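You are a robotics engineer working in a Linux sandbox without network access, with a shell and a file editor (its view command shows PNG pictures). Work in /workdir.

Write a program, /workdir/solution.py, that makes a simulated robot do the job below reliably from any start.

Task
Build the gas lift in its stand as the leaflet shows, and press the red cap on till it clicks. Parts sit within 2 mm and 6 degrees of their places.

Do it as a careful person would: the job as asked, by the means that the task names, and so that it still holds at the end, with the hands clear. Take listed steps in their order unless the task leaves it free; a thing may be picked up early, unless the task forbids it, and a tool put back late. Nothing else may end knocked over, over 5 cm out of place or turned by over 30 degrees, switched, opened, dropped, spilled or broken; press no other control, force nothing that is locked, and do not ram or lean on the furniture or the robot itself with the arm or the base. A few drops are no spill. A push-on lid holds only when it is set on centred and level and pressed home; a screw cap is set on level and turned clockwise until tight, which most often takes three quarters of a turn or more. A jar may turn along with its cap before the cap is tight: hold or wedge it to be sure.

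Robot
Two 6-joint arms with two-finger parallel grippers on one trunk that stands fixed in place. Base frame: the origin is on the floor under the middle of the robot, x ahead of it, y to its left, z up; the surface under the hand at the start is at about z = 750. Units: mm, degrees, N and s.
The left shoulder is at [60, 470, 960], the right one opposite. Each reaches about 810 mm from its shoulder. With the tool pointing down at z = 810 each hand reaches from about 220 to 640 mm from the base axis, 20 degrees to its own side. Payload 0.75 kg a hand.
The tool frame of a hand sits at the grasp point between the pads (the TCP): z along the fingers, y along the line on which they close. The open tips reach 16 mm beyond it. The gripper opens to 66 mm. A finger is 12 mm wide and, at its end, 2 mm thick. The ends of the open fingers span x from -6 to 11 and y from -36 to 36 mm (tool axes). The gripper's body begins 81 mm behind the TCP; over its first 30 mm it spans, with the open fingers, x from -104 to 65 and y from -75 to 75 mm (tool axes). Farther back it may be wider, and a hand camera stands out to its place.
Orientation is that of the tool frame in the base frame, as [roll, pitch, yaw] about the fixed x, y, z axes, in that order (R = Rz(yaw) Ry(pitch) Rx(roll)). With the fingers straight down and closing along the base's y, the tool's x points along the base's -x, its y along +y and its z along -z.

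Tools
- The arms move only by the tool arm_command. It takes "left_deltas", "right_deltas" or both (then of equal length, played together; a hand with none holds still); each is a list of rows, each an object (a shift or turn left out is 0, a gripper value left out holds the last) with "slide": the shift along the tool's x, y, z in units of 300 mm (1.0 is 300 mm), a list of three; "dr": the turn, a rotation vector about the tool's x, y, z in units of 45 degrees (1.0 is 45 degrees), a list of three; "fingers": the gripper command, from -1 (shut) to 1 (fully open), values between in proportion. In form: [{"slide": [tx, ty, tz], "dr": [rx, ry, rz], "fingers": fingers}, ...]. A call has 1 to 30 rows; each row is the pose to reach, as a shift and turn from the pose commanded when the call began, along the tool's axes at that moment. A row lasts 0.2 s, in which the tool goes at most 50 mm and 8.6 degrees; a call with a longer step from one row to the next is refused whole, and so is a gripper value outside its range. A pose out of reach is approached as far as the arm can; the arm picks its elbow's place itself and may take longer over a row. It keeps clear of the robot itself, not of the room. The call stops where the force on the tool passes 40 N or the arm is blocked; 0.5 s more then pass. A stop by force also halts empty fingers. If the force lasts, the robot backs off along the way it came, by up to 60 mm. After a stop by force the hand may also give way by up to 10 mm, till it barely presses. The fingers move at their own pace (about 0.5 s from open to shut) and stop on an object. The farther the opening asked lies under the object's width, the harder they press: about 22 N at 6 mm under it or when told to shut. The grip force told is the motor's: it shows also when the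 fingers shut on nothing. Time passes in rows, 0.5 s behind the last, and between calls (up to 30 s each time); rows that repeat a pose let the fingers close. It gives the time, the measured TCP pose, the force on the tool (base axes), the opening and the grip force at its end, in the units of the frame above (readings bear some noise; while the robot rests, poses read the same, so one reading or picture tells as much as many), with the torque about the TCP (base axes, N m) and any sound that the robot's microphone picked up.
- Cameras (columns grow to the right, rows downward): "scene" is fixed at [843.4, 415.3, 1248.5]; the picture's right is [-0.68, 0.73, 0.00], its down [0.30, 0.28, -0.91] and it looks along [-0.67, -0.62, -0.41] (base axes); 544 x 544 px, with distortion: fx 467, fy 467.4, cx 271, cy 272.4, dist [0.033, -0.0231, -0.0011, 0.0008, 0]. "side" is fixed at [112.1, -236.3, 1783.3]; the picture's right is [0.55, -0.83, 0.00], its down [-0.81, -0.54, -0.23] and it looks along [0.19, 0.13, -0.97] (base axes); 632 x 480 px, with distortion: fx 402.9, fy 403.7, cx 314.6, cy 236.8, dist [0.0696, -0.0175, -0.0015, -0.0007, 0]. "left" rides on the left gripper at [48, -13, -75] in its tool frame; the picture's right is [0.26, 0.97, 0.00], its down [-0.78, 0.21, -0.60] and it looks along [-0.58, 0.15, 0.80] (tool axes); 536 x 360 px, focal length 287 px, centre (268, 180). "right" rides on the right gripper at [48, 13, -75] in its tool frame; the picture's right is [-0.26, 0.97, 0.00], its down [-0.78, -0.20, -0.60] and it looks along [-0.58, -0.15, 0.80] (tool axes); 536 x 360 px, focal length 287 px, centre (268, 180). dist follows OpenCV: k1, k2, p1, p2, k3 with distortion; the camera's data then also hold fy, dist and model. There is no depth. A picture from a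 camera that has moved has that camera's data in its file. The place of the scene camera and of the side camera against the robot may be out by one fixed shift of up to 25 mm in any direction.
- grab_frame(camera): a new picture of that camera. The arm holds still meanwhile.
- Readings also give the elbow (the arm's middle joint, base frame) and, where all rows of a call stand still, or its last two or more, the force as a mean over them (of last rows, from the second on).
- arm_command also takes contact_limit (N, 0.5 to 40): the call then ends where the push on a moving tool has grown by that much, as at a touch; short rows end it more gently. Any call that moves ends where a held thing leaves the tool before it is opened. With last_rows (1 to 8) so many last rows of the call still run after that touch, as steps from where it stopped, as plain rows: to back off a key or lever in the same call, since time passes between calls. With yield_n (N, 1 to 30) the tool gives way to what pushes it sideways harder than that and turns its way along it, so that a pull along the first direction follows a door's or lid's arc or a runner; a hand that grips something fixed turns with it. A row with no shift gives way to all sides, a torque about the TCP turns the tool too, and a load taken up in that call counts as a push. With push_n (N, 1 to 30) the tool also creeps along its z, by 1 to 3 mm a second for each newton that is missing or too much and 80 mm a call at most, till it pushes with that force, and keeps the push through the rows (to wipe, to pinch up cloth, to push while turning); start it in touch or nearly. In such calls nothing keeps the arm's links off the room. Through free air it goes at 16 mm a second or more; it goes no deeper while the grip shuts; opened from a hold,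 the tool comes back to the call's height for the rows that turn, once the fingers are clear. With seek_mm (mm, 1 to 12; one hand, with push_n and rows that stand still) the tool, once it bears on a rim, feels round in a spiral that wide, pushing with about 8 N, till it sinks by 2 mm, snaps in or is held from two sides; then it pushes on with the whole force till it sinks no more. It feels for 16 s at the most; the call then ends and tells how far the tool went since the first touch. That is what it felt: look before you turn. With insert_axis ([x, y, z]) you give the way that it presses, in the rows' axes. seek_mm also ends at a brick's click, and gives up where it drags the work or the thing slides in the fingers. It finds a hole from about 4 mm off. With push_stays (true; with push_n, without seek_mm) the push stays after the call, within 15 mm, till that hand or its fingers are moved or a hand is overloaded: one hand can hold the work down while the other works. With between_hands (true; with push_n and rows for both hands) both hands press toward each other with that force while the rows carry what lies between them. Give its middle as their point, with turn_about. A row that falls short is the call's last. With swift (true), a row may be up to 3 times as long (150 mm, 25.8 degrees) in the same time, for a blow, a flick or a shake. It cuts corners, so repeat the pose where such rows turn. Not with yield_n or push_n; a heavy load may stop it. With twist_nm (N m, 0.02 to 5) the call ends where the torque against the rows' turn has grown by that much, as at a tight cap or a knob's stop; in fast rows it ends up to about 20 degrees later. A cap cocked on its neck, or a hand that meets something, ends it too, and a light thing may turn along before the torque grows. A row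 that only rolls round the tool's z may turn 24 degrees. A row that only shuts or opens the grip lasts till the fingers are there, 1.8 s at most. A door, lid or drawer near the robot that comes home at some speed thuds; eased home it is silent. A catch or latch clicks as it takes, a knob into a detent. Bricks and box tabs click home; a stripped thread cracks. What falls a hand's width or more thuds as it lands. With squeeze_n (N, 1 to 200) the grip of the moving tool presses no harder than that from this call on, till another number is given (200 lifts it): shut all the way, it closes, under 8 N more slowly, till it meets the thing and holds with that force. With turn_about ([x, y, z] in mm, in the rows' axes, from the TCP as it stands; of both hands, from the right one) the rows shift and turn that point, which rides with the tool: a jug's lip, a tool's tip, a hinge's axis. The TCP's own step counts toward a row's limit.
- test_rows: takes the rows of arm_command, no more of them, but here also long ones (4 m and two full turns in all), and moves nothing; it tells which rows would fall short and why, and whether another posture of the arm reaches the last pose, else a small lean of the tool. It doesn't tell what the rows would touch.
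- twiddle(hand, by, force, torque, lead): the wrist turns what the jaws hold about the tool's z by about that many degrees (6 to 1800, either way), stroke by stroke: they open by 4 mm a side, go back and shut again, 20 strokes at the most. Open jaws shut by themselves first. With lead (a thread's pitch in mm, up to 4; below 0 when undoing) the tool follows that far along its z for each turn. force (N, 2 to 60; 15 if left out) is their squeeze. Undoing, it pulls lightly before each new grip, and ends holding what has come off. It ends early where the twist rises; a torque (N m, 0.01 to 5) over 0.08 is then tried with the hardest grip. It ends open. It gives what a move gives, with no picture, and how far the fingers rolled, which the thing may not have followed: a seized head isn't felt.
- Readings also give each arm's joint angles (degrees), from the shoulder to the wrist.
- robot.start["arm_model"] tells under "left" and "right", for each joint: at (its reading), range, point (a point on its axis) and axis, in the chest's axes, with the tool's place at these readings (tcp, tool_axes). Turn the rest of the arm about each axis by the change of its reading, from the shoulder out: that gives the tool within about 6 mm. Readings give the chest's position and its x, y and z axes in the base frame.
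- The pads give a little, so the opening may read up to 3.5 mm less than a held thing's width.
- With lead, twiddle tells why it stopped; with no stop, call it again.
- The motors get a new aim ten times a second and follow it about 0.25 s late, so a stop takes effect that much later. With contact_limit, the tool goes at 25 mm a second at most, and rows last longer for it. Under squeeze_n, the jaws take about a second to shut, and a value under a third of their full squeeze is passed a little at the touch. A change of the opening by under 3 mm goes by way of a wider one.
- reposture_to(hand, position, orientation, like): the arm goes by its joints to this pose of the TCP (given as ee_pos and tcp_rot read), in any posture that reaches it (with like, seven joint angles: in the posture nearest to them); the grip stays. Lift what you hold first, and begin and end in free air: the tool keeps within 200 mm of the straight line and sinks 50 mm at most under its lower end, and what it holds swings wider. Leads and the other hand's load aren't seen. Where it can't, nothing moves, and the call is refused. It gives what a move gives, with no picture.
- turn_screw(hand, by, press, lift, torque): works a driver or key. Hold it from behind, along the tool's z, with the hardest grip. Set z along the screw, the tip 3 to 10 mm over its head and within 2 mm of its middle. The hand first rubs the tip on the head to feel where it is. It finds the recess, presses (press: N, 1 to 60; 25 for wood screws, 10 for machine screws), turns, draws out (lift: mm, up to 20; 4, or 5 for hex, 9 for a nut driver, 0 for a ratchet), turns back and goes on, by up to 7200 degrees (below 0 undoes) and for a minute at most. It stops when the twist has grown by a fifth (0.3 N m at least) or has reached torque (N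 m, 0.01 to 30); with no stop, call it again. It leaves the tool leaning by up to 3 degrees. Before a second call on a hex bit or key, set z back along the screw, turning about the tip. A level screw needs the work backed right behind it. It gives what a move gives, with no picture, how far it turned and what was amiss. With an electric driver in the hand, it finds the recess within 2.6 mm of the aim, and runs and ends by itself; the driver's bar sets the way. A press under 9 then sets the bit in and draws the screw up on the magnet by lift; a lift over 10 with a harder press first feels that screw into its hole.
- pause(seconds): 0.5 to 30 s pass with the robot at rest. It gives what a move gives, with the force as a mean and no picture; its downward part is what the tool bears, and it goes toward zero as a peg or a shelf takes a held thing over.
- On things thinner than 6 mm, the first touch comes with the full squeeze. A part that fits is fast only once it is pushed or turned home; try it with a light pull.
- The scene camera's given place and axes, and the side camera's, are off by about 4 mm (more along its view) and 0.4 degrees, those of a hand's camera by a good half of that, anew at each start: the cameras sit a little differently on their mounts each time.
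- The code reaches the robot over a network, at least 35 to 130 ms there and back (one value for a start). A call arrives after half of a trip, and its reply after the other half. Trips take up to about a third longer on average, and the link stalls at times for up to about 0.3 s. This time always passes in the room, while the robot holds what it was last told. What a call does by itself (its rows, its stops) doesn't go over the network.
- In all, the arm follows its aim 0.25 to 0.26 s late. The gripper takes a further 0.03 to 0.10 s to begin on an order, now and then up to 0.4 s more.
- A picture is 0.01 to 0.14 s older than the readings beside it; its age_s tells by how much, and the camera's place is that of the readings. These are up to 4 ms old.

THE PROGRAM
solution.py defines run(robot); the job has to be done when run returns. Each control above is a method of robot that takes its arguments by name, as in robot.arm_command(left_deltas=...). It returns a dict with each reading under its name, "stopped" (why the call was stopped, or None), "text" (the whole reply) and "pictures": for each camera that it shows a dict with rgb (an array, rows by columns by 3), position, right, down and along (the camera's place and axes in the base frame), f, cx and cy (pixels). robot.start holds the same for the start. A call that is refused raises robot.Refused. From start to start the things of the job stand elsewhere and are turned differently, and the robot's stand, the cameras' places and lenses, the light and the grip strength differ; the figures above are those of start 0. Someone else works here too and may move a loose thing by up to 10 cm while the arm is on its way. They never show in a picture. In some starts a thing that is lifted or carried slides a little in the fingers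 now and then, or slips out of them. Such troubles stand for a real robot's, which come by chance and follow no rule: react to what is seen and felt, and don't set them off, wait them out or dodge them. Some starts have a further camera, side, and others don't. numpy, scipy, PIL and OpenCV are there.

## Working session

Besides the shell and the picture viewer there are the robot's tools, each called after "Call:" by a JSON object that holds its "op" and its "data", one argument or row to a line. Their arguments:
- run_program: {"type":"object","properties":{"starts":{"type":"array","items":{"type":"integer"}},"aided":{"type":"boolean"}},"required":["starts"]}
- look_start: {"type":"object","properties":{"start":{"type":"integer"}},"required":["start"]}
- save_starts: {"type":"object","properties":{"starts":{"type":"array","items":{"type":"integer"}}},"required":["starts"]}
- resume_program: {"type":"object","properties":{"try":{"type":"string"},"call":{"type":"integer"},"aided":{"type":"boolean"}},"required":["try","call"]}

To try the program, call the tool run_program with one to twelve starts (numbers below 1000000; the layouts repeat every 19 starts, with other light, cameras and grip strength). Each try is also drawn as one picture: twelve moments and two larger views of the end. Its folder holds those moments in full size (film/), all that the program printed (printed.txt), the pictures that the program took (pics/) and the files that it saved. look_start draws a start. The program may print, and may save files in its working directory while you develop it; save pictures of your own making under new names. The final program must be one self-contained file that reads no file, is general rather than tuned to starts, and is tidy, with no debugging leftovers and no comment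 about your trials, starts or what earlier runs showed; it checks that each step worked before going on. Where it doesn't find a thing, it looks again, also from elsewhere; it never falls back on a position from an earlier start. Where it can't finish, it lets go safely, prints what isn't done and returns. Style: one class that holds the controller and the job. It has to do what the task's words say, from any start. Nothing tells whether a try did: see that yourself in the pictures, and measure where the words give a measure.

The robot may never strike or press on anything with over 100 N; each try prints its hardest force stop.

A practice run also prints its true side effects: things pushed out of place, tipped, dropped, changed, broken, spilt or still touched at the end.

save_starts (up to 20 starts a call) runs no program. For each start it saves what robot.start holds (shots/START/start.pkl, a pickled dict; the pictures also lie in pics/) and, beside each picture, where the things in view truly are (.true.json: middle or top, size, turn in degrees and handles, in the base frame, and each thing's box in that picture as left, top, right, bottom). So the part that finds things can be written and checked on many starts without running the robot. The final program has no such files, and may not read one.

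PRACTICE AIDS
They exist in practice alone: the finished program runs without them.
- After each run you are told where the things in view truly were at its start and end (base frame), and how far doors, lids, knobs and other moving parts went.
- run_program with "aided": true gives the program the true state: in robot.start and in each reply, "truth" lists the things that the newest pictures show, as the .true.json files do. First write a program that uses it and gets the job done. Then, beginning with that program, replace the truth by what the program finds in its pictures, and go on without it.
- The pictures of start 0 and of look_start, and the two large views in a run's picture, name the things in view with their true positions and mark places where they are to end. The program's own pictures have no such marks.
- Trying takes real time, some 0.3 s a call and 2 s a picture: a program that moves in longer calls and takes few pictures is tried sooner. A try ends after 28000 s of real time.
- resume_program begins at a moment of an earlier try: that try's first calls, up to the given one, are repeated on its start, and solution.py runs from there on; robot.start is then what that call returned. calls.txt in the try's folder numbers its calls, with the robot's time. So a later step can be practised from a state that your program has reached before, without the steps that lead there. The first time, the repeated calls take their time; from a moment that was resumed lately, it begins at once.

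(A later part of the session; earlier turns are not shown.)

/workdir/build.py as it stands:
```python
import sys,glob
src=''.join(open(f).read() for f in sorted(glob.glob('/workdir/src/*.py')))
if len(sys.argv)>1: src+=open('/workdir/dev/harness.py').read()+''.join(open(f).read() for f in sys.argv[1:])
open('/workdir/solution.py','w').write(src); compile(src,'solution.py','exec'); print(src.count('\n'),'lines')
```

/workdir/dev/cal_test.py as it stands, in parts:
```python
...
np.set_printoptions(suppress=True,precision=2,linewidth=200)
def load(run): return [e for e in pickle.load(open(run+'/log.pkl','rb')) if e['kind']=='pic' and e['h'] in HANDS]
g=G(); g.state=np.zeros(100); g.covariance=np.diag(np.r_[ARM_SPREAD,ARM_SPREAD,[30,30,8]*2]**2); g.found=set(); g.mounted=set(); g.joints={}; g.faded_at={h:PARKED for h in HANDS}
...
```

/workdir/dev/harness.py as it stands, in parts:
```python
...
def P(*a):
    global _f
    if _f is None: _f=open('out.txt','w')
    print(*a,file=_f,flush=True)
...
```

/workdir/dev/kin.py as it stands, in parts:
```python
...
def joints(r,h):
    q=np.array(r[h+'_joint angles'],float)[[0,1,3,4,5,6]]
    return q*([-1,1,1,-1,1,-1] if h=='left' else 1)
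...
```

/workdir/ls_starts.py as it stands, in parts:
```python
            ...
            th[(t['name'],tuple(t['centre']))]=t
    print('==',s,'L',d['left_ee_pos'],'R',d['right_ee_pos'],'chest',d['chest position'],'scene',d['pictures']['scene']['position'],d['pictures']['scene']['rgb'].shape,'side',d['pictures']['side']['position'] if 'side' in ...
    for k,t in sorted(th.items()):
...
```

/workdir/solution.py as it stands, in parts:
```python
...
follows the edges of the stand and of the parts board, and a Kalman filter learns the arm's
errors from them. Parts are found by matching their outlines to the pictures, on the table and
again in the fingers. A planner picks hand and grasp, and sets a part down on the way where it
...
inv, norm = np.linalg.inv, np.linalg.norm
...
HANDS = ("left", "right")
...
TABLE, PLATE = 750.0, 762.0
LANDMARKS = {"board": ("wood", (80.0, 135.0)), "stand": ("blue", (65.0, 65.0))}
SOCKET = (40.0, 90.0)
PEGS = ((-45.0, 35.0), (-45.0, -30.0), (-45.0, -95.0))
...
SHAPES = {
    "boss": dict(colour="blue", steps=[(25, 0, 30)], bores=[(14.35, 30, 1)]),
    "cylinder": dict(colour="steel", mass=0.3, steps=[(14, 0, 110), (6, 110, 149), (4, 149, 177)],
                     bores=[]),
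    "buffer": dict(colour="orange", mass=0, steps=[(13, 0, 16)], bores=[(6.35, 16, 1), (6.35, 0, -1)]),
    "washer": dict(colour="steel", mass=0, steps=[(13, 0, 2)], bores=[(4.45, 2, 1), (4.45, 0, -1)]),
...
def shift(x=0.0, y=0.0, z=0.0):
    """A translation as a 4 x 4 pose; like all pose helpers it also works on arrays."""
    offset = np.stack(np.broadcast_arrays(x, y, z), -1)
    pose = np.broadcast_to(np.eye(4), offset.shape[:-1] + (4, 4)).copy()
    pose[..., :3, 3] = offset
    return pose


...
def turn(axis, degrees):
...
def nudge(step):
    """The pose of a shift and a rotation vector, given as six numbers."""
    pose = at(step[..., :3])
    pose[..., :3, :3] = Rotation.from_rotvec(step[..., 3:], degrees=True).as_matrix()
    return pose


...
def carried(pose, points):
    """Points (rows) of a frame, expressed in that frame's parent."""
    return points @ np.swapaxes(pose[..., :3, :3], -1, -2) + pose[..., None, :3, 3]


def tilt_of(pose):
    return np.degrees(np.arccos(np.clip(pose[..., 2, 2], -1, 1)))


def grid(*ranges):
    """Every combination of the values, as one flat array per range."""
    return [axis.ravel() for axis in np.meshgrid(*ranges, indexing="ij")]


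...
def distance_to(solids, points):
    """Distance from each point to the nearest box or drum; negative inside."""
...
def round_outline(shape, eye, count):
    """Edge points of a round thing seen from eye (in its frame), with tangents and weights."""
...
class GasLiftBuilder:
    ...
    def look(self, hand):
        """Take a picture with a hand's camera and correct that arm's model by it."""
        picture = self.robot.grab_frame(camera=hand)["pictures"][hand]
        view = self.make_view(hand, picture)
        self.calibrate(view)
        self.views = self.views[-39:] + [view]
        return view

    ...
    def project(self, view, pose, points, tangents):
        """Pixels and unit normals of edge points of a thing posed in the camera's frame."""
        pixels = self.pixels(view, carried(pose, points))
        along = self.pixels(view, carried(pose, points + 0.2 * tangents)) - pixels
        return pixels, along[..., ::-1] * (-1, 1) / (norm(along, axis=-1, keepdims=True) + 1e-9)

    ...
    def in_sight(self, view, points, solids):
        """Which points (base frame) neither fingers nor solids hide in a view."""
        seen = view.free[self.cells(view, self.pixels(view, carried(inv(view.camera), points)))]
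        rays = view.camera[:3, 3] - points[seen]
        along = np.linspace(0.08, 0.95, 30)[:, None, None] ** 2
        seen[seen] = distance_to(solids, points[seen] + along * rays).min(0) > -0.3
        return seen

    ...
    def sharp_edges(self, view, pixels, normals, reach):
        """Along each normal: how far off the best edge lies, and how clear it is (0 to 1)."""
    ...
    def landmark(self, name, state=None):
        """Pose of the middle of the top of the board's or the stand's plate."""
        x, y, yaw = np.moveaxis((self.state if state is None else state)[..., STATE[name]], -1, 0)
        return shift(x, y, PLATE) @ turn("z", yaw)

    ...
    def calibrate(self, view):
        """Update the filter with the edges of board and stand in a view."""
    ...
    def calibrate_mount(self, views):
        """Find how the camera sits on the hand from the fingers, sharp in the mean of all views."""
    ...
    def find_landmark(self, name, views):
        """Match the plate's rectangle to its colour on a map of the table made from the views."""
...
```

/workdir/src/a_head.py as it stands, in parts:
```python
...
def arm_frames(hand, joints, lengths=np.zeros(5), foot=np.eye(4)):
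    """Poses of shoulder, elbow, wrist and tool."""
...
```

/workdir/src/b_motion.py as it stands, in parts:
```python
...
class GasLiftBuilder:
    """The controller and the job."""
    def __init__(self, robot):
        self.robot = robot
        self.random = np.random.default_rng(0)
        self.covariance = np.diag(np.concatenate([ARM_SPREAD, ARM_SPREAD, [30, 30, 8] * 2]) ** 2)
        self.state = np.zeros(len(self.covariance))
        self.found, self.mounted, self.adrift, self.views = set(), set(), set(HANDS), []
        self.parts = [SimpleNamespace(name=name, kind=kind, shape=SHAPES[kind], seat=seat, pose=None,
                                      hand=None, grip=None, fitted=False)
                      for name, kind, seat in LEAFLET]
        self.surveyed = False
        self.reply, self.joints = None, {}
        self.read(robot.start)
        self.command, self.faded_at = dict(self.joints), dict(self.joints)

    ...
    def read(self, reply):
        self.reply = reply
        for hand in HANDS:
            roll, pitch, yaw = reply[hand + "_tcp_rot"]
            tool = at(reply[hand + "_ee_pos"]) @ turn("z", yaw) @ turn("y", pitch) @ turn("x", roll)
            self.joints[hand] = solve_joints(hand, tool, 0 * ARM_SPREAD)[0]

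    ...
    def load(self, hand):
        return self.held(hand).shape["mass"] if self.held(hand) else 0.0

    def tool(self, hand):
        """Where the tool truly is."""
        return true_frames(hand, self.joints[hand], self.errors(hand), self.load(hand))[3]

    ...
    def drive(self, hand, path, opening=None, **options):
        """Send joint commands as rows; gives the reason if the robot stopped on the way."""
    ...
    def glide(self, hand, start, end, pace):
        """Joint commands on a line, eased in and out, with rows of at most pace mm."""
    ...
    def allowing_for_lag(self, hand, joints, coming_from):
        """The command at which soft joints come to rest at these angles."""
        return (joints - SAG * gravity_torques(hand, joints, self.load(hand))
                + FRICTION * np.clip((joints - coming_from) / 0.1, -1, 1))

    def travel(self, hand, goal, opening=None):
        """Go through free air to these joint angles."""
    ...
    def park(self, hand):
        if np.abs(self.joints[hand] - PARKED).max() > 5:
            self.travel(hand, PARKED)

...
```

View /workdir/my/a.png

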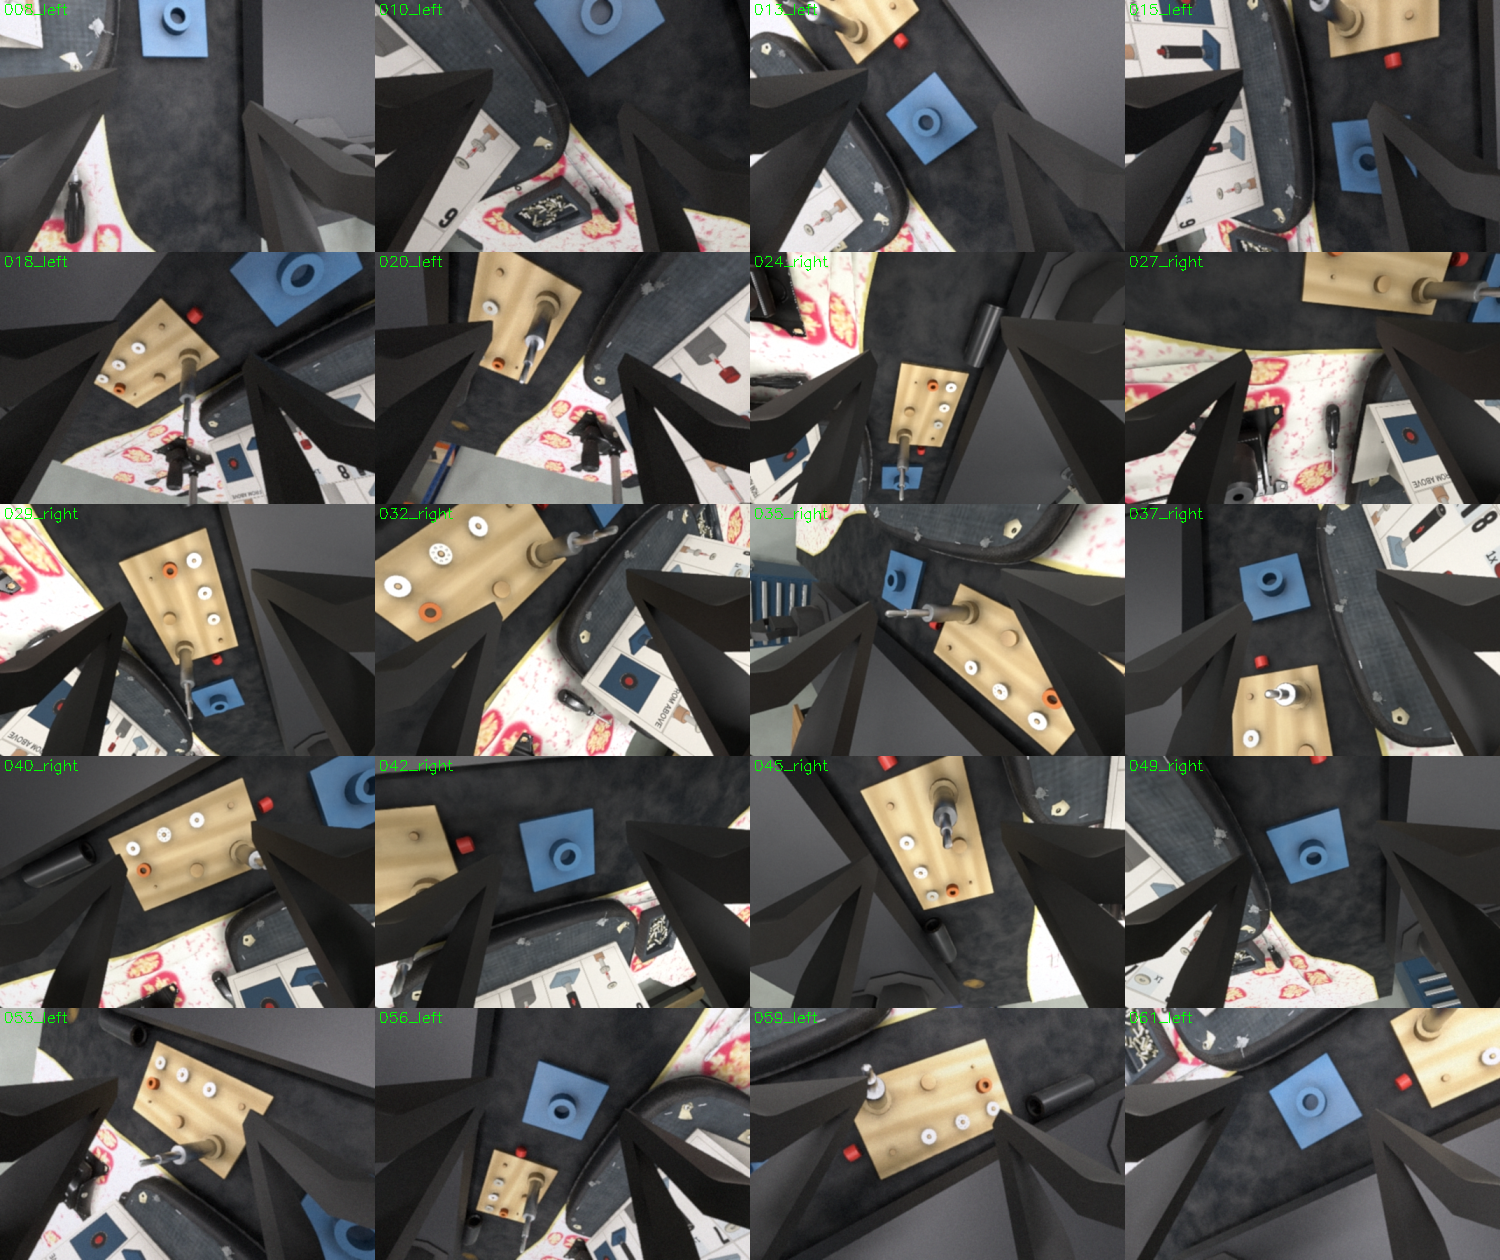

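```bash
cd /workdir; sed -n 1,14p runs/008_start0/calls.txt | cut -c1-150; cat > src/d_parts.py <<'EOF'
    # ---------------------------------------------------------------- finding parts

    @staticmethod
    def edge_map(view, slack):
        """For eight directions, how clear an edge lies within slack pixels (0 to 100)."""
        if slack not in view.edge_maps:
            down, across = np.gradient(cv2.GaussianBlur(view.rgb, (0, 0), 0.8), axis=(0, 1))
            xx, xy, yy = (across ** 2).sum(2), (across * down).sum(2), (down ** 2).sum(2)
            strength, angle = np.sqrt(xx + yy), np.arctan2(2 * xy, xx - yy) / 2
            slopes = [(40 * strength * share(angle)).astype(np.int16) for share in (np.cos, np.sin)]
            edges = np.clip(1.4 * strength / view.noise - 0.6, 0, 1) * (cv2.Canny(*slopes, 1, 1) > 0)
            disc = cv2.getStructuringElement(cv2.MORPH_ELLIPSE, (2 * slack + 1,) * 2)
            layers = []
            for direction in range(8):
                along = edges * np.clip(4 * np.cos(2 * angle - direction * np.pi / 4) - 2.6, 0, 1)
                near = cv2.GaussianBlur(cv2.dilate(along, disc), (0, 0), 0.5 * slack)
                layers.append(100 * near - 60 * cv2.blur(near, (10 * slack + 11,) * 2))
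            view.edge_maps[slack] = np.array(layers).astype(np.int8)
        return view.edge_maps[slack]

    def match(self, part, views, poses, slack, solids=None):
        """How well poses of a part fit the views, to within slack mm, and how much of it shows."""
        merit, shown = np.zeros(len(poses)), np.zeros(len(poses))
        middle = np.array([[0, 0, part.height / 2]])
        for view in views:
            local = inv(view.camera) @ poses
            centres = carried(local, middle)[:, 0]
            near = np.flatnonzero((centres[:, 2] > 40) & np.all(
                np.abs(centres[:, :2]) < view.centre / view.focal * centres[:, 2:] + middle[0, 2], 1))
            if not len(near):
                continue
            local = local[near]
            points, tangents, weights = round_outline(part.shape, inv(local)[:, :3, 3], 14 if slack > 2 else 28)
            pixels, normals = self.project(view, local, points, tangents)
            cells = self.cells(view, pixels)
            weights *= self.in_sight(view, carried(poses[near], points), solids) if solids else view.free[cells]
            direction = np.round(np.arctan2(normals[..., 1], normals[..., 0]) * 8 / np.pi).astype(int) % 8
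            scale = np.log2(slack * view.focal / np.median(centres[near, 2]))
            fit = self.edge_map(view, 2 ** int(np.clip(scale + 0.3, 0, 4)))[(direction, *cells)] / 100
            if part.shape["colour"]:
                inner = self.cells(view, self.pixels(view, carried(local, 0.78 * points + 0.22 * middle)))
                outer = norm(points[..., :2], axis=-1) > 0.9 * part.radius
                fit = np.where(view.colours[part.shape["colour"]][inner] | ~view.free[inner] | ~outer, fit, -0.3)
            merit[near] += (weights * fit).mean(1)
            shown[near] += weights.mean(1)
        return merit, shown

    def best_guesses(self, part, views, place, guesses, spread):
        """Home in on the best of many guesses; place turns their rows of numbers into poses."""
        def rank(rows, slack):
            merit, shown = self.match(part, views, place(*rows.reshape(-1, len(spread)).T), slack)
            return (merit / (shown + 0.3 * np.sqrt(len(views)))).reshape(rows.shape[:-1])

        scores = np.concatenate([rank(rows, 6) for rows in np.array_split(guesses, len(guesses) // 5000 + 1)])
        for keep, slack in ((120, 4), (50, 3), (20, 1.5), (10, 1), (6, 0.6)):
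            guesses = guesses[np.argsort(-scores)[:keep]]
            jitter = self.random.normal(size=(len(guesses), 30, len(spread))) * spread * slack
            jitter[:, 0] = 0
            tried = guesses[:, None] + jitter
            scores = rank(tried, slack)
            guesses, scores = tried[np.arange(len(tried)), scores.argmax(1)], scores.max(1)
        return place(*guesses[np.argsort(-scores)].T)

    def fit_outline(self, part, views, pose, spread, axes=np.eye(4)):
        """Fit a part's outline to sharp edges; spread is how far it may shift and turn on the axes."""
        frame = axes.copy()
        frame[:3, 3] = (pose @ shift(z=part.height / 2))[:3, 3]
        solids, spread = self.solids(held=True, without=[part.name]), np.array(spread, float)
        step, probes = np.zeros(6), np.vstack([np.zeros(6), 0.01 * np.eye(6)])
        for reach in (5, 4, 3, 3):
            poses = frame @ nudge(step + probes) @ inv(frame) @ pose
            rows = []
            for view in views:
                local = inv(view.camera) @ poses
                points, tangents, weights = round_outline(part.shape, inv(local[0])[:3, 3], 48)
                weights *= self.in_sight(view, carried(poses[0], points), solids)
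                pixels, normals = self.project(view, local[0], points, tangents)
                slopes = 100 * ((self.pixels(view, carried(local[1:], points)) - pixels) * normals).sum(-1)
                gaps, clear = self.sharp_edges(view, pixels, normals, reach)
                rows.append(np.column_stack([slopes.T, gaps, 0.5 * weights * clear]))
            *slopes, misfit, clear = np.concatenate(rows).T
            slopes = np.array(slopes)
            wanted = misfit + step @ slopes
            for width in (reach, 0.5 * reach, 0.35 * reach):
                weighted = slopes * clear / (1 + (misfit / width) ** 2) ** 2
                step = np.linalg.solve(weighted @ slopes.T + np.diag(spread ** -2), weighted @ wanted)
                misfit = wanted - step @ slopes
        return frame @ nudge(step) @ inv(frame) @ pose

    def likeness(self, part, views, pose):
        """The share of a part's outline at this pose that the views bear out."""
        merit, shown = self.match(part, views, pose[None], 1, self.solids(held=True, without=[part.name]))
        return merit[0] / (shown[0] + 0.05)

    def resting(self, part, x, y, heading, tilt):
        """Poses of a part with its middle over x, y, let down onto the table or a plate."""
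        poses = shift(x, y) @ turn("z", heading) @ turn("y", tilt) @ shift(z=-part.height / 2)
        angle, z = grid(np.arange(12) * np.pi / 6, part.shape["steps"][0][1:])
        rims = carried(poses, np.column_stack([part.radius * np.cos(angle), part.radius * np.sin(angle), z]))
        plates = [solid for solid in self.solids() if solid.name in LANDMARKS]
        raised = distance_to(plates, rims * (1, 1, 0) + (0, 0, PLATE - 1)) < 0
        return shift(z=(np.where(raised, PLATE, TABLE) - rims[..., 2]).max(-1)) @ poses

    def search(self, part, views):
        """Find a loose part anywhere on the table; gives its pose, or None."""
        x, y = grid(np.arange(165, 640, 10.0), np.arange(-540, 540, 10.0))
        spots = np.column_stack([x, y, np.full(len(x), TABLE + 6 + min(part.radius, part.height / 2))])
        others = self.solids(held=True, without=[part.name, "table", *LANDMARKS])
        spots = spots[distance_to(others, spots) > part.radius - 8]
        votes, counts = np.zeros(len(spots)), np.zeros(len(spots))
        for view in views:
            cells = self.cells(view, self.pixels(view, carried(inv(view.camera), spots)))
            coloured = view.colours.get(part.shape["colour"], view.free).astype(np.uint8)
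            votes += view.free[cells] * cv2.dilate(coloured, np.ones((15, 15), np.uint8))[cells]
            counts += view.free[cells]
        spots = spots[votes > 0.5 * counts]
        if not len(spots):
            return None
        families = [([0], [0], 0)]
        if part.height > 10:
            families.append((np.arange(0, 360 if part.kind == "cylinder" else 180, 15), [90], 0))
        if part.height < 30:
            families.append((np.arange(0, 360, 30), [20, 40, 65], 2.5))
        found = []
        for headings, tilts, leeway in families:
            spot, heading, tilt = grid(range(len(spots)), headings, tilts)
            pose = self.best_guesses(
                part, views, lambda *numbers: self.resting(part, *numbers),
                np.column_stack([spots[spot, :2], heading, tilt]),
                (0.7, 0.7, 50 / max(part.height, 20), leeway))[0]
            spread = (3, 3, 2, 8, 8, 8) if leeway else (3, 3, 0.5, 0.01, 0.01, 8)
            pose = self.right_way_round(part, views, self.fit_outline(part, views, pose, spread))
            found.append((self.likeness(part, views, pose) - 0.02 * leeway, pose))
        self.trace = [(round(f[0], 2), round(float(tilt_of(f[1])))) for f in found]
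        likeness, pose = max(found, key=lambda entry: entry[0])
        return pose if likeness > 0.2 else None

    def right_way_round(self, part, views, pose):
        """The pose or its reverse, whichever has the bores where the views show them."""
        both = np.array([pose, pose @ shift(z=part.height) @ turn("x", 180)])
        merit, shown = self.match(part, views, both, 1, self.solids(held=True, without=[part.name]))
        self.trace2 = merit - 0.3 * shown
        return both[np.argmax(merit - 0.3 * shown + (0.002, 0))]

EOF
python - <<'EOF'
p='/workdir/src/b_motion.py'; s=open(p).read()
s=s.replace('''        self.parts = [SimpleNamespace(name=name, kind=kind, shape=SHAPES[kind], seat=seat, pose=None,
                                      hand=None, grip=None, fitted=False)
''','''        self.parts = [SimpleNamespace(name=name, kind=kind, seat=seat, shape=SHAPES[kind],
                                      radius=SHAPES[kind]["steps"][0][0],
                                      height=SHAPES[kind]["steps"][-1][2],
                                      pose=None, hand=None, grip=None, fitted=False)
''')
open(p,'w').write(s)
EOF
cat > dev/off.py <<'EOF'
"""offline: rebuild the builder's state from a run's log (views only)"""
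import sys,glob,pickle,time,json,os,re
from PIL import Image
_src=''.join(open(f).read() for f in sorted(glob.glob('/workdir/src/*.py')))
for a in [a for a in sys.argv[1:] if '=>' in a]:
    o,n=a.split('=>'); assert o in _src,o; _src=_src.replace(o,n); sys.argv.remove(a)
exec(compile(_src,'/workdir/solution.py','exec'))
np.set_printoptions(suppress=True,precision=2,linewidth=200,legacy='1.25')
def pics(run):
    """yield (call index, hand, picture, last reply, truth)"""
    log=pickle.load(open(run+'/log.pkl','rb')); files=[f for f in sorted(glob.glob(run+'/pics/*.png'),key=lambda f:int(os.path.basename(f).split('_')[0])) if '/000_' not in f]
    k=0; last=log[0][2]
    for i,(name,kw,r) in enumerate(log):
        if isinstance(r,str): continue
        if name=='grab_frame':
            h=kw['camera']; p=dict(r['pictures'][h]); p['rgb']=np.array(Image.open(files[k]).convert('RGB')); p['file']=files[k]; k+=1
            yield i,h,p,last,r.get('truth')
        elif 'left_ee_pos' in r: last=r
def truth_of(start):
    T={}
    for f in glob.glob(f'/workdir/shots/{start%19}/pics/*.true.json'):
        for t in json.load(open(f))['things']: T[t['name']]=t
    return T
def surveyed(run,n=20):
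    log=pickle.load(open(run+'/log.pkl','rb'))
    g=GasLiftBuilder(SimpleNamespace(start=log[0][2])); g.rest=pics(run)
    for k,(i,h,p,r,t) in enumerate(g.rest):
        g.read(r); g.robot.grab_frame=lambda camera:{'pictures':{h:p}}; g.look(h).file=p['file']
        if k==11:
            for name in LANDMARKS: g.find_landmark(name,g.views)
            for v in g.views*2:
                if not v.anchored: g.calibrate(v)
            for h in HANDS: g.calibrate_mount([v for v in g.views if v.hand==h])
        if k==n-1: break
    return g
def draw(g,part,view,pose,size=160,half=None):
    local=inv(view.camera)@pose; pts,tan,w=round_outline(part.shape,inv(local)[:3,3],40); px=g.pixels(view,carried(local,pts))
    c=(px.max(0)+px.min(0))/2; half=half or (px.max(0)-px.min(0)).max()*0.65+4; s=size/2/half
    M=np.array([[s,0,size/2-s*c[0]],[0,s,size/2-s*c[1]]]); im=cv2.warpAffine(view.rgb,M,(size,size),flags=cv2.INTER_CUBIC)
    if part.kind=='tube': im=255*(np.clip(im,0,255)/255)**0.55
    im=np.clip(im,0,255).astype(np.uint8)[...,::-1].copy()
    for p in px[w>0]: cv2.circle(im,tuple(np.round(M@[*p,1]).astype(int).tolist()),0 if size<200 else 1,(0,255,0),-1)
    return im
def sheet(ims,cols,out):
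    while len(ims)%cols: ims.append(0*ims[0])
    cv2.imwrite(out,np.vstack([np.hstack(ims[i:i+cols]) for i in range(0,len(ims),cols)]))
EOF
cat > dev/t_find.py <<'EOF'
exec(open('/workdir/dev/off.py').read())
TN={'tube':'outer tube','cap':'retaining cap','buffer':'rubber buffer'}
ims=[]
for run in sys.argv[1:]:
    s=int(run.split('start')[1]); T=truth_of(s); g=surveyed(run); B=g.landmark('board')
    off=B[:2,3]-T['gas lift parts board']['centre'][:2]
    line=f"{s} anch {sum(v.anchored for v in g.views)} m{len(g.mounted)} off {off.round(1)} {(g.landmark('stand')[:2,3]-T['gas lift stand']['centre'][:2]).round(1)} "
    g.parts[0].pose=B@shift(*SOCKET)
    for p,peg in zip(g.parts[2:5],PEGS): p.pose=B@shift(*peg,8)
    print(line,[round(g.likeness(p,g.views,p.pose),2) for p in g.parts if p.pose is not None])
    for p in (g.parts[5],g.parts[1],g.parts[6]):
        t0=time.time(); p.pose=g.search(p,g.views); t=T[TN[p.kind]]
        if p.pose is None: print('   ',p.kind,'NONE',g.trace); continue
        c=(p.pose@shift(z=p.height/2))[:3,3]
        g.right_way_round(p,g.views,p.pose)
        print('   ',p.kind,(c-t['centre']-[*off,0]).round(1),'tilt',round(float(tilt_of(p.pose))),t['tilt'],'head',round(np.degrees(np.arctan2(p.pose[1,2],p.pose[0,2]))) if t['tilt'] else '',t['yaw'] if t['tilt'] else '',g.trace,round(g.trace2[0]-g.trace2[1],2),'%.1fs'%(time.time()-t0))
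        vs=sorted(g.views,key=lambda v:-g.match(p,[v],p.pose[None],1)[1][0]/norm(v.camera[:3,3]-c))[:9 if len(sys.argv)<4 else 3]
        ims+=[draw(g,p,v,p.pose) for v in vs]
sheet(ims,9,'/workdir/my/a.png')
EOF
python dev/t_find.py runs/008_start0
```

```text
1 4.5 s arm_command
2 5.3 s reposture_to
3 7.9 s arm_command
4 8.7 s reposture_to
5 12.8 s arm_command
6 12.9 s grab_frame
7 15.8 s arm_command
8 15.9 s grab_frame
9 18.1 s arm_command
10 18.2 s grab_frame
11 20.7 s arm_command
12 20.8 s grab_frame
13 25.9 s arm_command
14 25.9 s grab_frame
0 anch 20 m2 off [0.5 1. ] [0.1 5. ]  [0.13, 0.59, 0.61, 0.61]
    tube [0.5 2.2 0.1] tilt 90 90 head -91 -3.0 [(0.12, 0), (0.31, 90)] 0.09 14.4s
    buffer [ 0.7 -0.  -0.8] tilt 180 0 head   [(0.49, 180), (0.15, 90), (0.45, 179)] 0.03 4.0s
    cap [-0.2  1.3 -1.7] tilt 0 90 head 28 5.0 [(0.3, 0), (0.26, 90), (0.25, 5)] 0.59 7.3s
```

View /workdir/my/a.png

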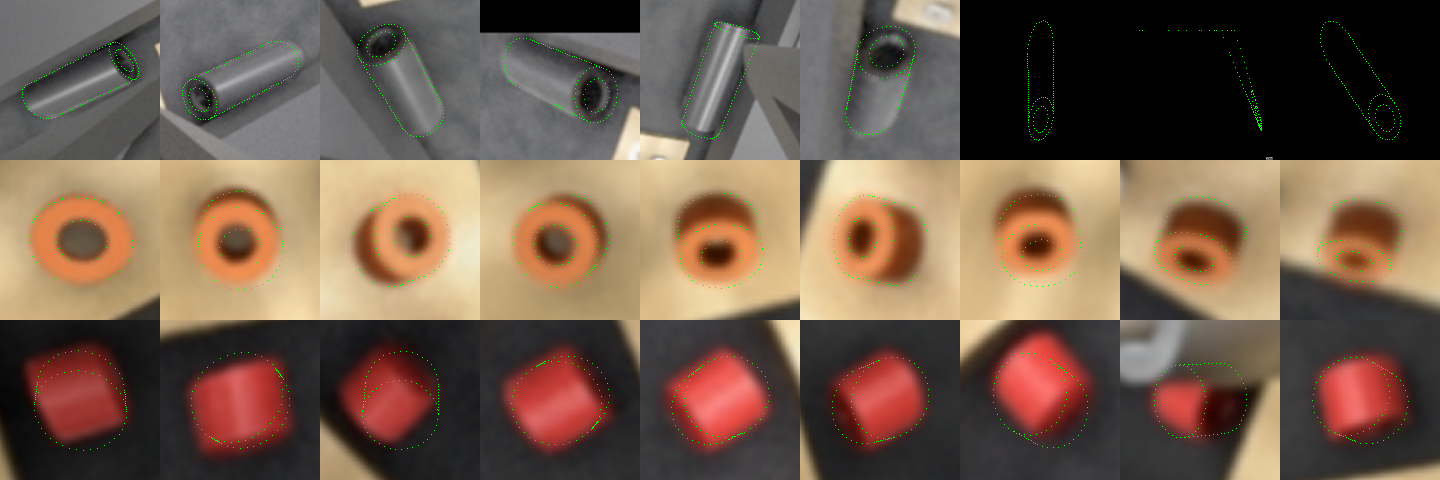

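```bash
cd /workdir; cat > dev/e11.py <<'EOF'
def main(rec):
    g=GasLiftBuilder(rec); g.surveyed=True
    for h in HANDS: g.park(h)
    for h,T in (('left',shift(380,170,1000)@turn('z',-40)@turn('y',180)),('right',shift(380,100,1010)@turn('z',60)@turn('y',150))):
        q=g.reach(h,T)[0]; up=g.reach(h,shift(z=25)@T)[0]
        def go(qq,frm,bias,pace=8,hold=2):
            c=g.allowing_for_lag(h,qq,frm)+bias
            g.drive(h,g.glide(h,g.command[h],c,pace)+[c]*hold)
            return g.joints[h]-qq
        def rep(tag,qq): P(tag,g.joints[h]-qq,(g.tool(h)-arm_frames(h,qq)[3])[:3,3],np.array(g.reply.get(h+'_mean force',0)))
        back=up-q; back=np.where(np.abs(back)<0.8,0.8*np.sign(back+1e-3),back); P(h,q,back)
        g.travel(h,up); bias=np.zeros(6)
        for pace in (8,3):
          for k in range(5):
            go(q+back,q,bias,hold=0); e=go(q,q+back,bias,pace); rep('ilc%d'%pace,q); bias-=e*(1 if k==0 else 0.7)
        for dz in(2,4,6,8,10,20):
            qq=g.reach(h,shift(z=-dz)@T)[0]; go(qq,qq+back,bias,3); rep('down%d'%dz,qq)
        for k in range(2):
            go(q+back,q,bias,hold=0); e=go(q,q+back,bias,3); rep('ilc',q)
            qq=g.reach(h,shift(z=-7)@T)[0]; go(qq,qq+back,bias,3); rep('down7',qq)
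        c=g.command[h].copy(); j0=g.joints[h].copy()
        for d in list(np.arange(0.15,1.7,0.15))+list(np.arange(1.5,-0.4,-0.15)):
            g.drive(h,[c+d*np.sign(back)]); P('ramp %.2f'%d,(g.joints[h]-j0)*np.sign(back))
        g.park(h)
EOF
python build.py dev/e11.py
```

```text
952 lines
```

Call:
{"op": "run_program", "data": {
  "starts": [1],
  "aided": true
}}

```text
start 1: the program ran to its end; ended at 215 s after 121 calls; force stops 0; side effects: none; picture: runs/009_start1/film.png
truly, at the start (base frame, mm): gas lift stand middle [431.0, 173.0, 771.0], turned 84.0 degrees; gas cylinder middle [440.0, -50.0, 851.0], turned -90.0 degrees; rubber buffer middle [319.0, 117.0, 758.0], turned -134.0 degrees; bearing washer middle [355.0, -105.0, 771.0], turned -90.0 degrees; ball cage middle [355.0, -170.0, 772.0], turned -90.0 degrees; bearing washer middle [355.0, -235.0, 771.0], turned -90.0 degrees; outer tube middle [356.0, -333.0, 813.0], turned 31.0 degrees; retaining cap middle [303.0, -16.0, 759.0], turned 43.0 degrees; gas lift parts board middle [400.0, -140.0, 766.0], turned -90.0 degrees; screw middle [586.0, 274.0, 821.0], turned -90.0 degrees; gas lift leaflet middle [720.0, 40.0, 963.0], turned -90.0 degrees
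truly, at the end (base frame, mm): gas lift stand middle [431.0, 173.0, 771.0], turned 84.0 degrees; gas cylinder middle [440.0, -50.0, 851.0], turned -90.0 degrees; rubber buffer middle [319.0, 117.0, 758.0], turned -134.0 degrees; bearing washer middle [355.0, -105.0, 771.0], turned -90.0 degrees; ball cage middle [355.0, -170.0, 772.0], turned -90.0 degrees; bearing washer middle [355.0, -235.0, 771.0], turned -90.0 degrees; outer tube middle [356.0, -333.0, 813.0], turned 31.0 degrees; retaining cap middle [303.0, -16.0, 759.0], turned 43.0 degrees; screw middle [586.0, 274.0, 821.0], turned -90.0 degrees; gas lift column middle [796.0, -384.0, 1078.0], slid to 100.0 (shut 0.0, open 100.0)
truly, parts that move: gas lift column slides from 0 (shut) to 100 (open) mm: 100 at the start, 100 to 100 on the way, 100 at the end
```

```bash
cd /workdir; cat $(ls -d runs/* | tail -1)/out.txt
```

```text
left [-43.15  16.09  80.04   0.    83.87  -3.15] [ 0.8  -0.8  -4.29  0.8   4.63  0.8 ]
ilc8 [ 0.06 -0.09  0.02 -0.2   0.06 -0.11] [-0.4  0.1  0.6] [ 1.25 -0.22  2.98]
ilc8 [-0.02 -0.02  0.11  0.21 -0.27 -0.14] [ 0.8  0.1 -0.4] [ 1.39 -0.18  2.94]
ilc8 [-0.06  0.1   0.07  0.1  -0.06  0.23] [-0.1 -0.1 -1.1] [ 1.39 -0.46  3.22]
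ilc8 [ 0.01  0.13 -0.19 -0.21  0.15  0.03] [-0.2 -0.7  0. ] [0.64 0.09 2.36]
ilc8 [ 0.01 -0.33  0.49  0.02 -0.56  0.01] [-0.1  0.3  0. ] [ 0.82 -0.08  3.12]
ilc3 [ 0.03  0.24 -0.16  0.08  0.32 -0.28] [ 0.1  0.6 -1. ] [0.05 0.63 2.12]
ilc3 [-0.12 -0.22 -0.17  0.03 -0.11  0.28] [ 0.1 -1.2  2.6] [ 1.18 -0.29  3.36]
ilc3 [-0.    0.07 -0.    0.   -0.06 -0.2 ] [ 0.2 -0.2 -0.5] [ 0.87 -0.07  3.12]
ilc3 [-0.   -0.13  0.2   0.11 -0.16  0.09] [ 0.   0.5 -0. ] [ 1.46 -0.54  3.3 ]
ilc3 [ 0.11  0.05 -0.02 -0.1  -0.14  0.32] [ 0.8  0.  -0.3] [ 1.12 -0.62  3.12]
down2 [ 0.11  0.23 -0.24 -0.13  0.5  -0.18] [-0.2  0.7 -0.5] [-0.62  1.73  1.43]
down4 [-0.04  0.23 -0.31 -0.14  0.68 -0.32] [-1.2  0.1 -0.1] [ 1.44 -0.98  2.96]
down6 [-0.03  0.2  -0.45 -0.13  0.74 -0.32] [-0.9 -0.1  0.8] [ 1.41 -0.54  3.43]
down8 [-0.03  0.27 -0.44 -0.13  0.66 -0.32] [-0.7 -0.3  0.2] [ 1.26 -0.15  3.25]
down10 [-0.08  0.22 -0.13 -0.14  0.6  -0.36] [-1.8  0.2 -1. ] [ 1.93 -1.21  2.72]
down20 [-0.07  0.32 -0.54 -0.13  0.72 -0.35] [-0.7 -0.7  0.4] [ 0.92 -0.38  3.42]
ilc [-0.14 -0.04 -0.08 -0.01  0.22 -0.34] [-1.1 -0.5  0.7] [ 1.19 -0.14  3.52]
down7 [-0.13 -0.06 -0.2  -0.02  0.56 -0.33] [-1.6 -0.   1.5] [ 1.12 -0.57  2.91]
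ilc [ 0.05  0.05 -0.15 -0.21  0.29 -0.23] [-0.5  0.   0.4] [ 1.24 -0.29  2.9 ]
down7 [-0.05  0.03 -0.02 -0.22  0.28 -0.32] [-1.4 -0.2 -0.1] [ 1.5  -0.62  3.54]
ramp 0.15 [-0.    0.03 -0.06 -0.01  0.07 -0.  ]
ramp 0.30 [ 0.04 -0.04  0.04 -0.03  0.5   0.04]
ramp 0.45 [ 0.03 -0.02  0.01  0.37  0.51  0.09]
ramp 0.60 [ 0.24  0.01 -0.02  0.36  0.71  0.19]
ramp 0.75 [ 0.21 -0.09  0.36  0.77  1.01  0.53]
ramp 0.90 [ 0.42 -0.04  0.54  0.78  1.14  0.74]
ramp 1.05 [ 0.64 -0.08  0.65  1.08  1.42  0.92]
ramp 1.20 [ 0.93 -0.1   0.78  1.09  1.42  1.21]
ramp 1.35 [0.89 0.01 0.64 1.39 1.41 1.25]
ramp 1.50 [ 0.97 -0.    1.3   1.39  1.96  1.24]
ramp 1.65 [1.22 0.36 1.41 1.62 1.74 1.46]
ramp 1.50 [1.21 0.4  1.4  1.62 1.66 1.45]
ramp 1.35 [1.19 0.42 1.35 1.63 1.33 1.42]
ramp 1.20 [1.16 0.51 1.21 1.22 1.47 1.44]
ramp 1.05 [1.05 0.52 1.22 1.14 0.98 1.32]
ramp 0.90 [0.76 0.57 1.03 1.14 0.84 1.03]
ramp 0.75 [0.69 0.47 0.96 0.84 0.87 1.  ]
ramp 0.60 [0.62 0.45 0.84 0.73 0.72 1.03]
ramp 0.45 [0.33 0.46 0.41 0.74 0.31 0.74]
ramp 0.30 [0.27 0.28 0.42 0.33 0.31 0.43]
ramp 0.15 [0.21 0.18 0.21 0.32 0.11 0.37]
ramp 0.00 [-0.02  0.02 -0.01  0.11 -0.18  0.07]
ramp -0.15 [-0.15 -0.14 -0.05 -0.   -0.18 -0.05]
ramp -0.30 [-0.39 -0.26 -0.12 -0.01 -0.28 -0.29]
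right [60.81 47.15 30.81 -0.43 72.05  0.84] [  0.8    7.18 -18.92   0.8   11.74  -0.8 ]
ilc8 [-0.04  0.7  -0.65  0.24  0.24 -0.11] [ 0.3  1.1 -4. ] [10.   19.1   3.56]
ilc8 [ 0.12  0.11 -0.43 -0.32  0.43 -0.07] [-0.4 -0.2  1. ] [10.14 18.65  4.18]
ilc8 [ 0.   -0.51  0.94  0.05 -0.53  0.08] [-0.5 -0.5  0.3] [10.24 19.17  4.43]
ilc8 [ 0.11 -0.8   2.01 -0.17 -1.42  0.16] [-0.8 -0.  -2.3] [10.68 18.96  4.21]
ilc8 [-0.2   0.1  -0.49  0.16  0.38 -0.14] [ 1.5 -1.   1.5] [ 8.28 14.75  2.31]
ilc3 [ 0.09 -0.02 -0.12 -0.31  0.14  0.26] [-0.1 -0.2  0.8] [ 7.63 13.73  2.  ]
ilc3 [-0.01  0.41 -0.9   0.43  0.78 -0.14] [-1.3  0.4  0.1] [10.62 19.34  3.93]
ilc3 [-0.03 -0.17  0.55 -0.2  -0.48  0.04] [ 1.  -0.3 -1. ] [ 9.63 18.11  3.7 ]
ilc3 [-0.03  0.1  -0.32 -0.04  0.22 -0.1 ] [ 0.4 -0.2  0.7] [ 6.69 12.21  1.76]
ilc3 [-0.12  0.38 -0.83  0.38  0.54 -0.04] [0.2 0.2 0.4] [10.55 19.34  4.18]
down2 [-0.08 -0.54  1.19 -0.12 -0.84  0.06] [ 1.  -0.9 -0.5] [10.73 19.45  4.27]
down4 [-0.09 -0.31  0.73 -0.11 -0.62  0.05] [ 1.3 -0.6 -0.4] [10.61 19.57  4.26]
down6 [-0.09 -0.52  0.95 -0.17 -0.62  0.16] [ 1.1 -1.2  0.5] [11.07 19.11  4.26]
down8 [-0.1  -0.48  0.83 -0.16 -0.64  0.14] [ 1.4 -1.   0.9] [ 8.99 15.32  2.95]
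down10 [-0.1  -0.63  1.03 -0.17 -0.6   0.15] [ 1.  -1.6  1.1] [10.9  19.06  3.89]
down20 [-0.12 -0.71  1.38 -0.16 -0.97  0.14] [ 1.2 -1.6  0.2] [ 7.61 12.97  1.65]
ilc [ 0.05  0.22 -0.42 -0.13  0.2  -0.09] [0.1 0.4 0. ] [ 8.31 15.65  2.72]
down7 [-0.02  0.42 -0.74 -0.09  0.52 -0.16] [ 0.6  0.  -0.6] [11.07 19.46  4.39]
ilc [ 0.17  0.57 -1.23 -0.24  0.76 -0.05] [-0.7  1.   0.6] [10.55 19.24  4.33]
down7 [ 0.02  0.07 -0.28 -0.17  0.31 -0.18] [ 0.1 -0.4  0.6] [ 9.31 17.79  3.47]
ramp 0.15 [ 0.01 -0.13 -0.67 -0.06 -0.44 -0.12]
ramp 0.30 [ 0.   -0.2  -0.78  0.1  -0.48 -0.15]
ramp 0.45 [ 0.04 -0.17 -1.02  0.25 -0.75 -0.22]
ramp 0.60 [ 0.2  -0.22 -1.11  0.37 -0.8  -0.14]
ramp 0.75 [ 0.51 -0.29 -0.37  0.37  0.31 -0.15]
ramp 0.90 [ 0.56 -0.13 -0.66  0.61 -0.44 -0.19]
ramp 1.05 [ 0.57 -0.27 -0.91  0.87 -0.25  0.32]
ramp 1.20 [ 0.77 -0.16 -0.7   0.98  0.05  0.53]
ramp 1.35 [ 1.03 -0.28 -0.87  0.94  0.    0.46]
ramp 1.50 [ 1.16 -0.26 -0.83  0.98  0.03  0.53]
ramp 1.65 [ 1.23 -0.2  -0.87  1.58 -0.07  1.02]
ramp 1.50 [ 1.21 -0.24 -1.56  1.37 -0.62  0.98]
ramp 1.35 [ 1.22 -0.15 -1.33  1.37  0.02  0.96]
ramp 1.20 [ 1.24 -0.25 -0.85  1.09  0.3   0.94]
ramp 1.05 [ 1.1  -0.35 -1.44  0.8  -0.59  0.53]
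ramp 0.90 [ 1.04 -0.22 -1.21  0.83 -0.39  0.6 ]
ramp 0.75 [ 0.78 -0.3  -0.45  0.7   0.25  0.51]
ramp 0.60 [ 0.59 -0.32 -1.11  0.86 -0.6   0.65]
ramp 0.45 [ 0.56 -0.24 -0.92  0.39 -0.39  0.25]
ramp 0.30 [ 0.29 -0.34 -1.16  0.38 -0.52  0.22]
ramp 0.15 [ 0.29 -0.84 -2.15 -0.11 -1.21 -0.22]
ramp 0.00 [ 0.11 -0.77 -1.49 -0.12 -1.12 -0.23]
ramp -0.15 [-0.01 -0.81 -1.8  -0.11 -1.19 -0.56]
ramp -0.30 [-0.19 -0.85 -1.86 -0.28 -1.1  -0.55]
```

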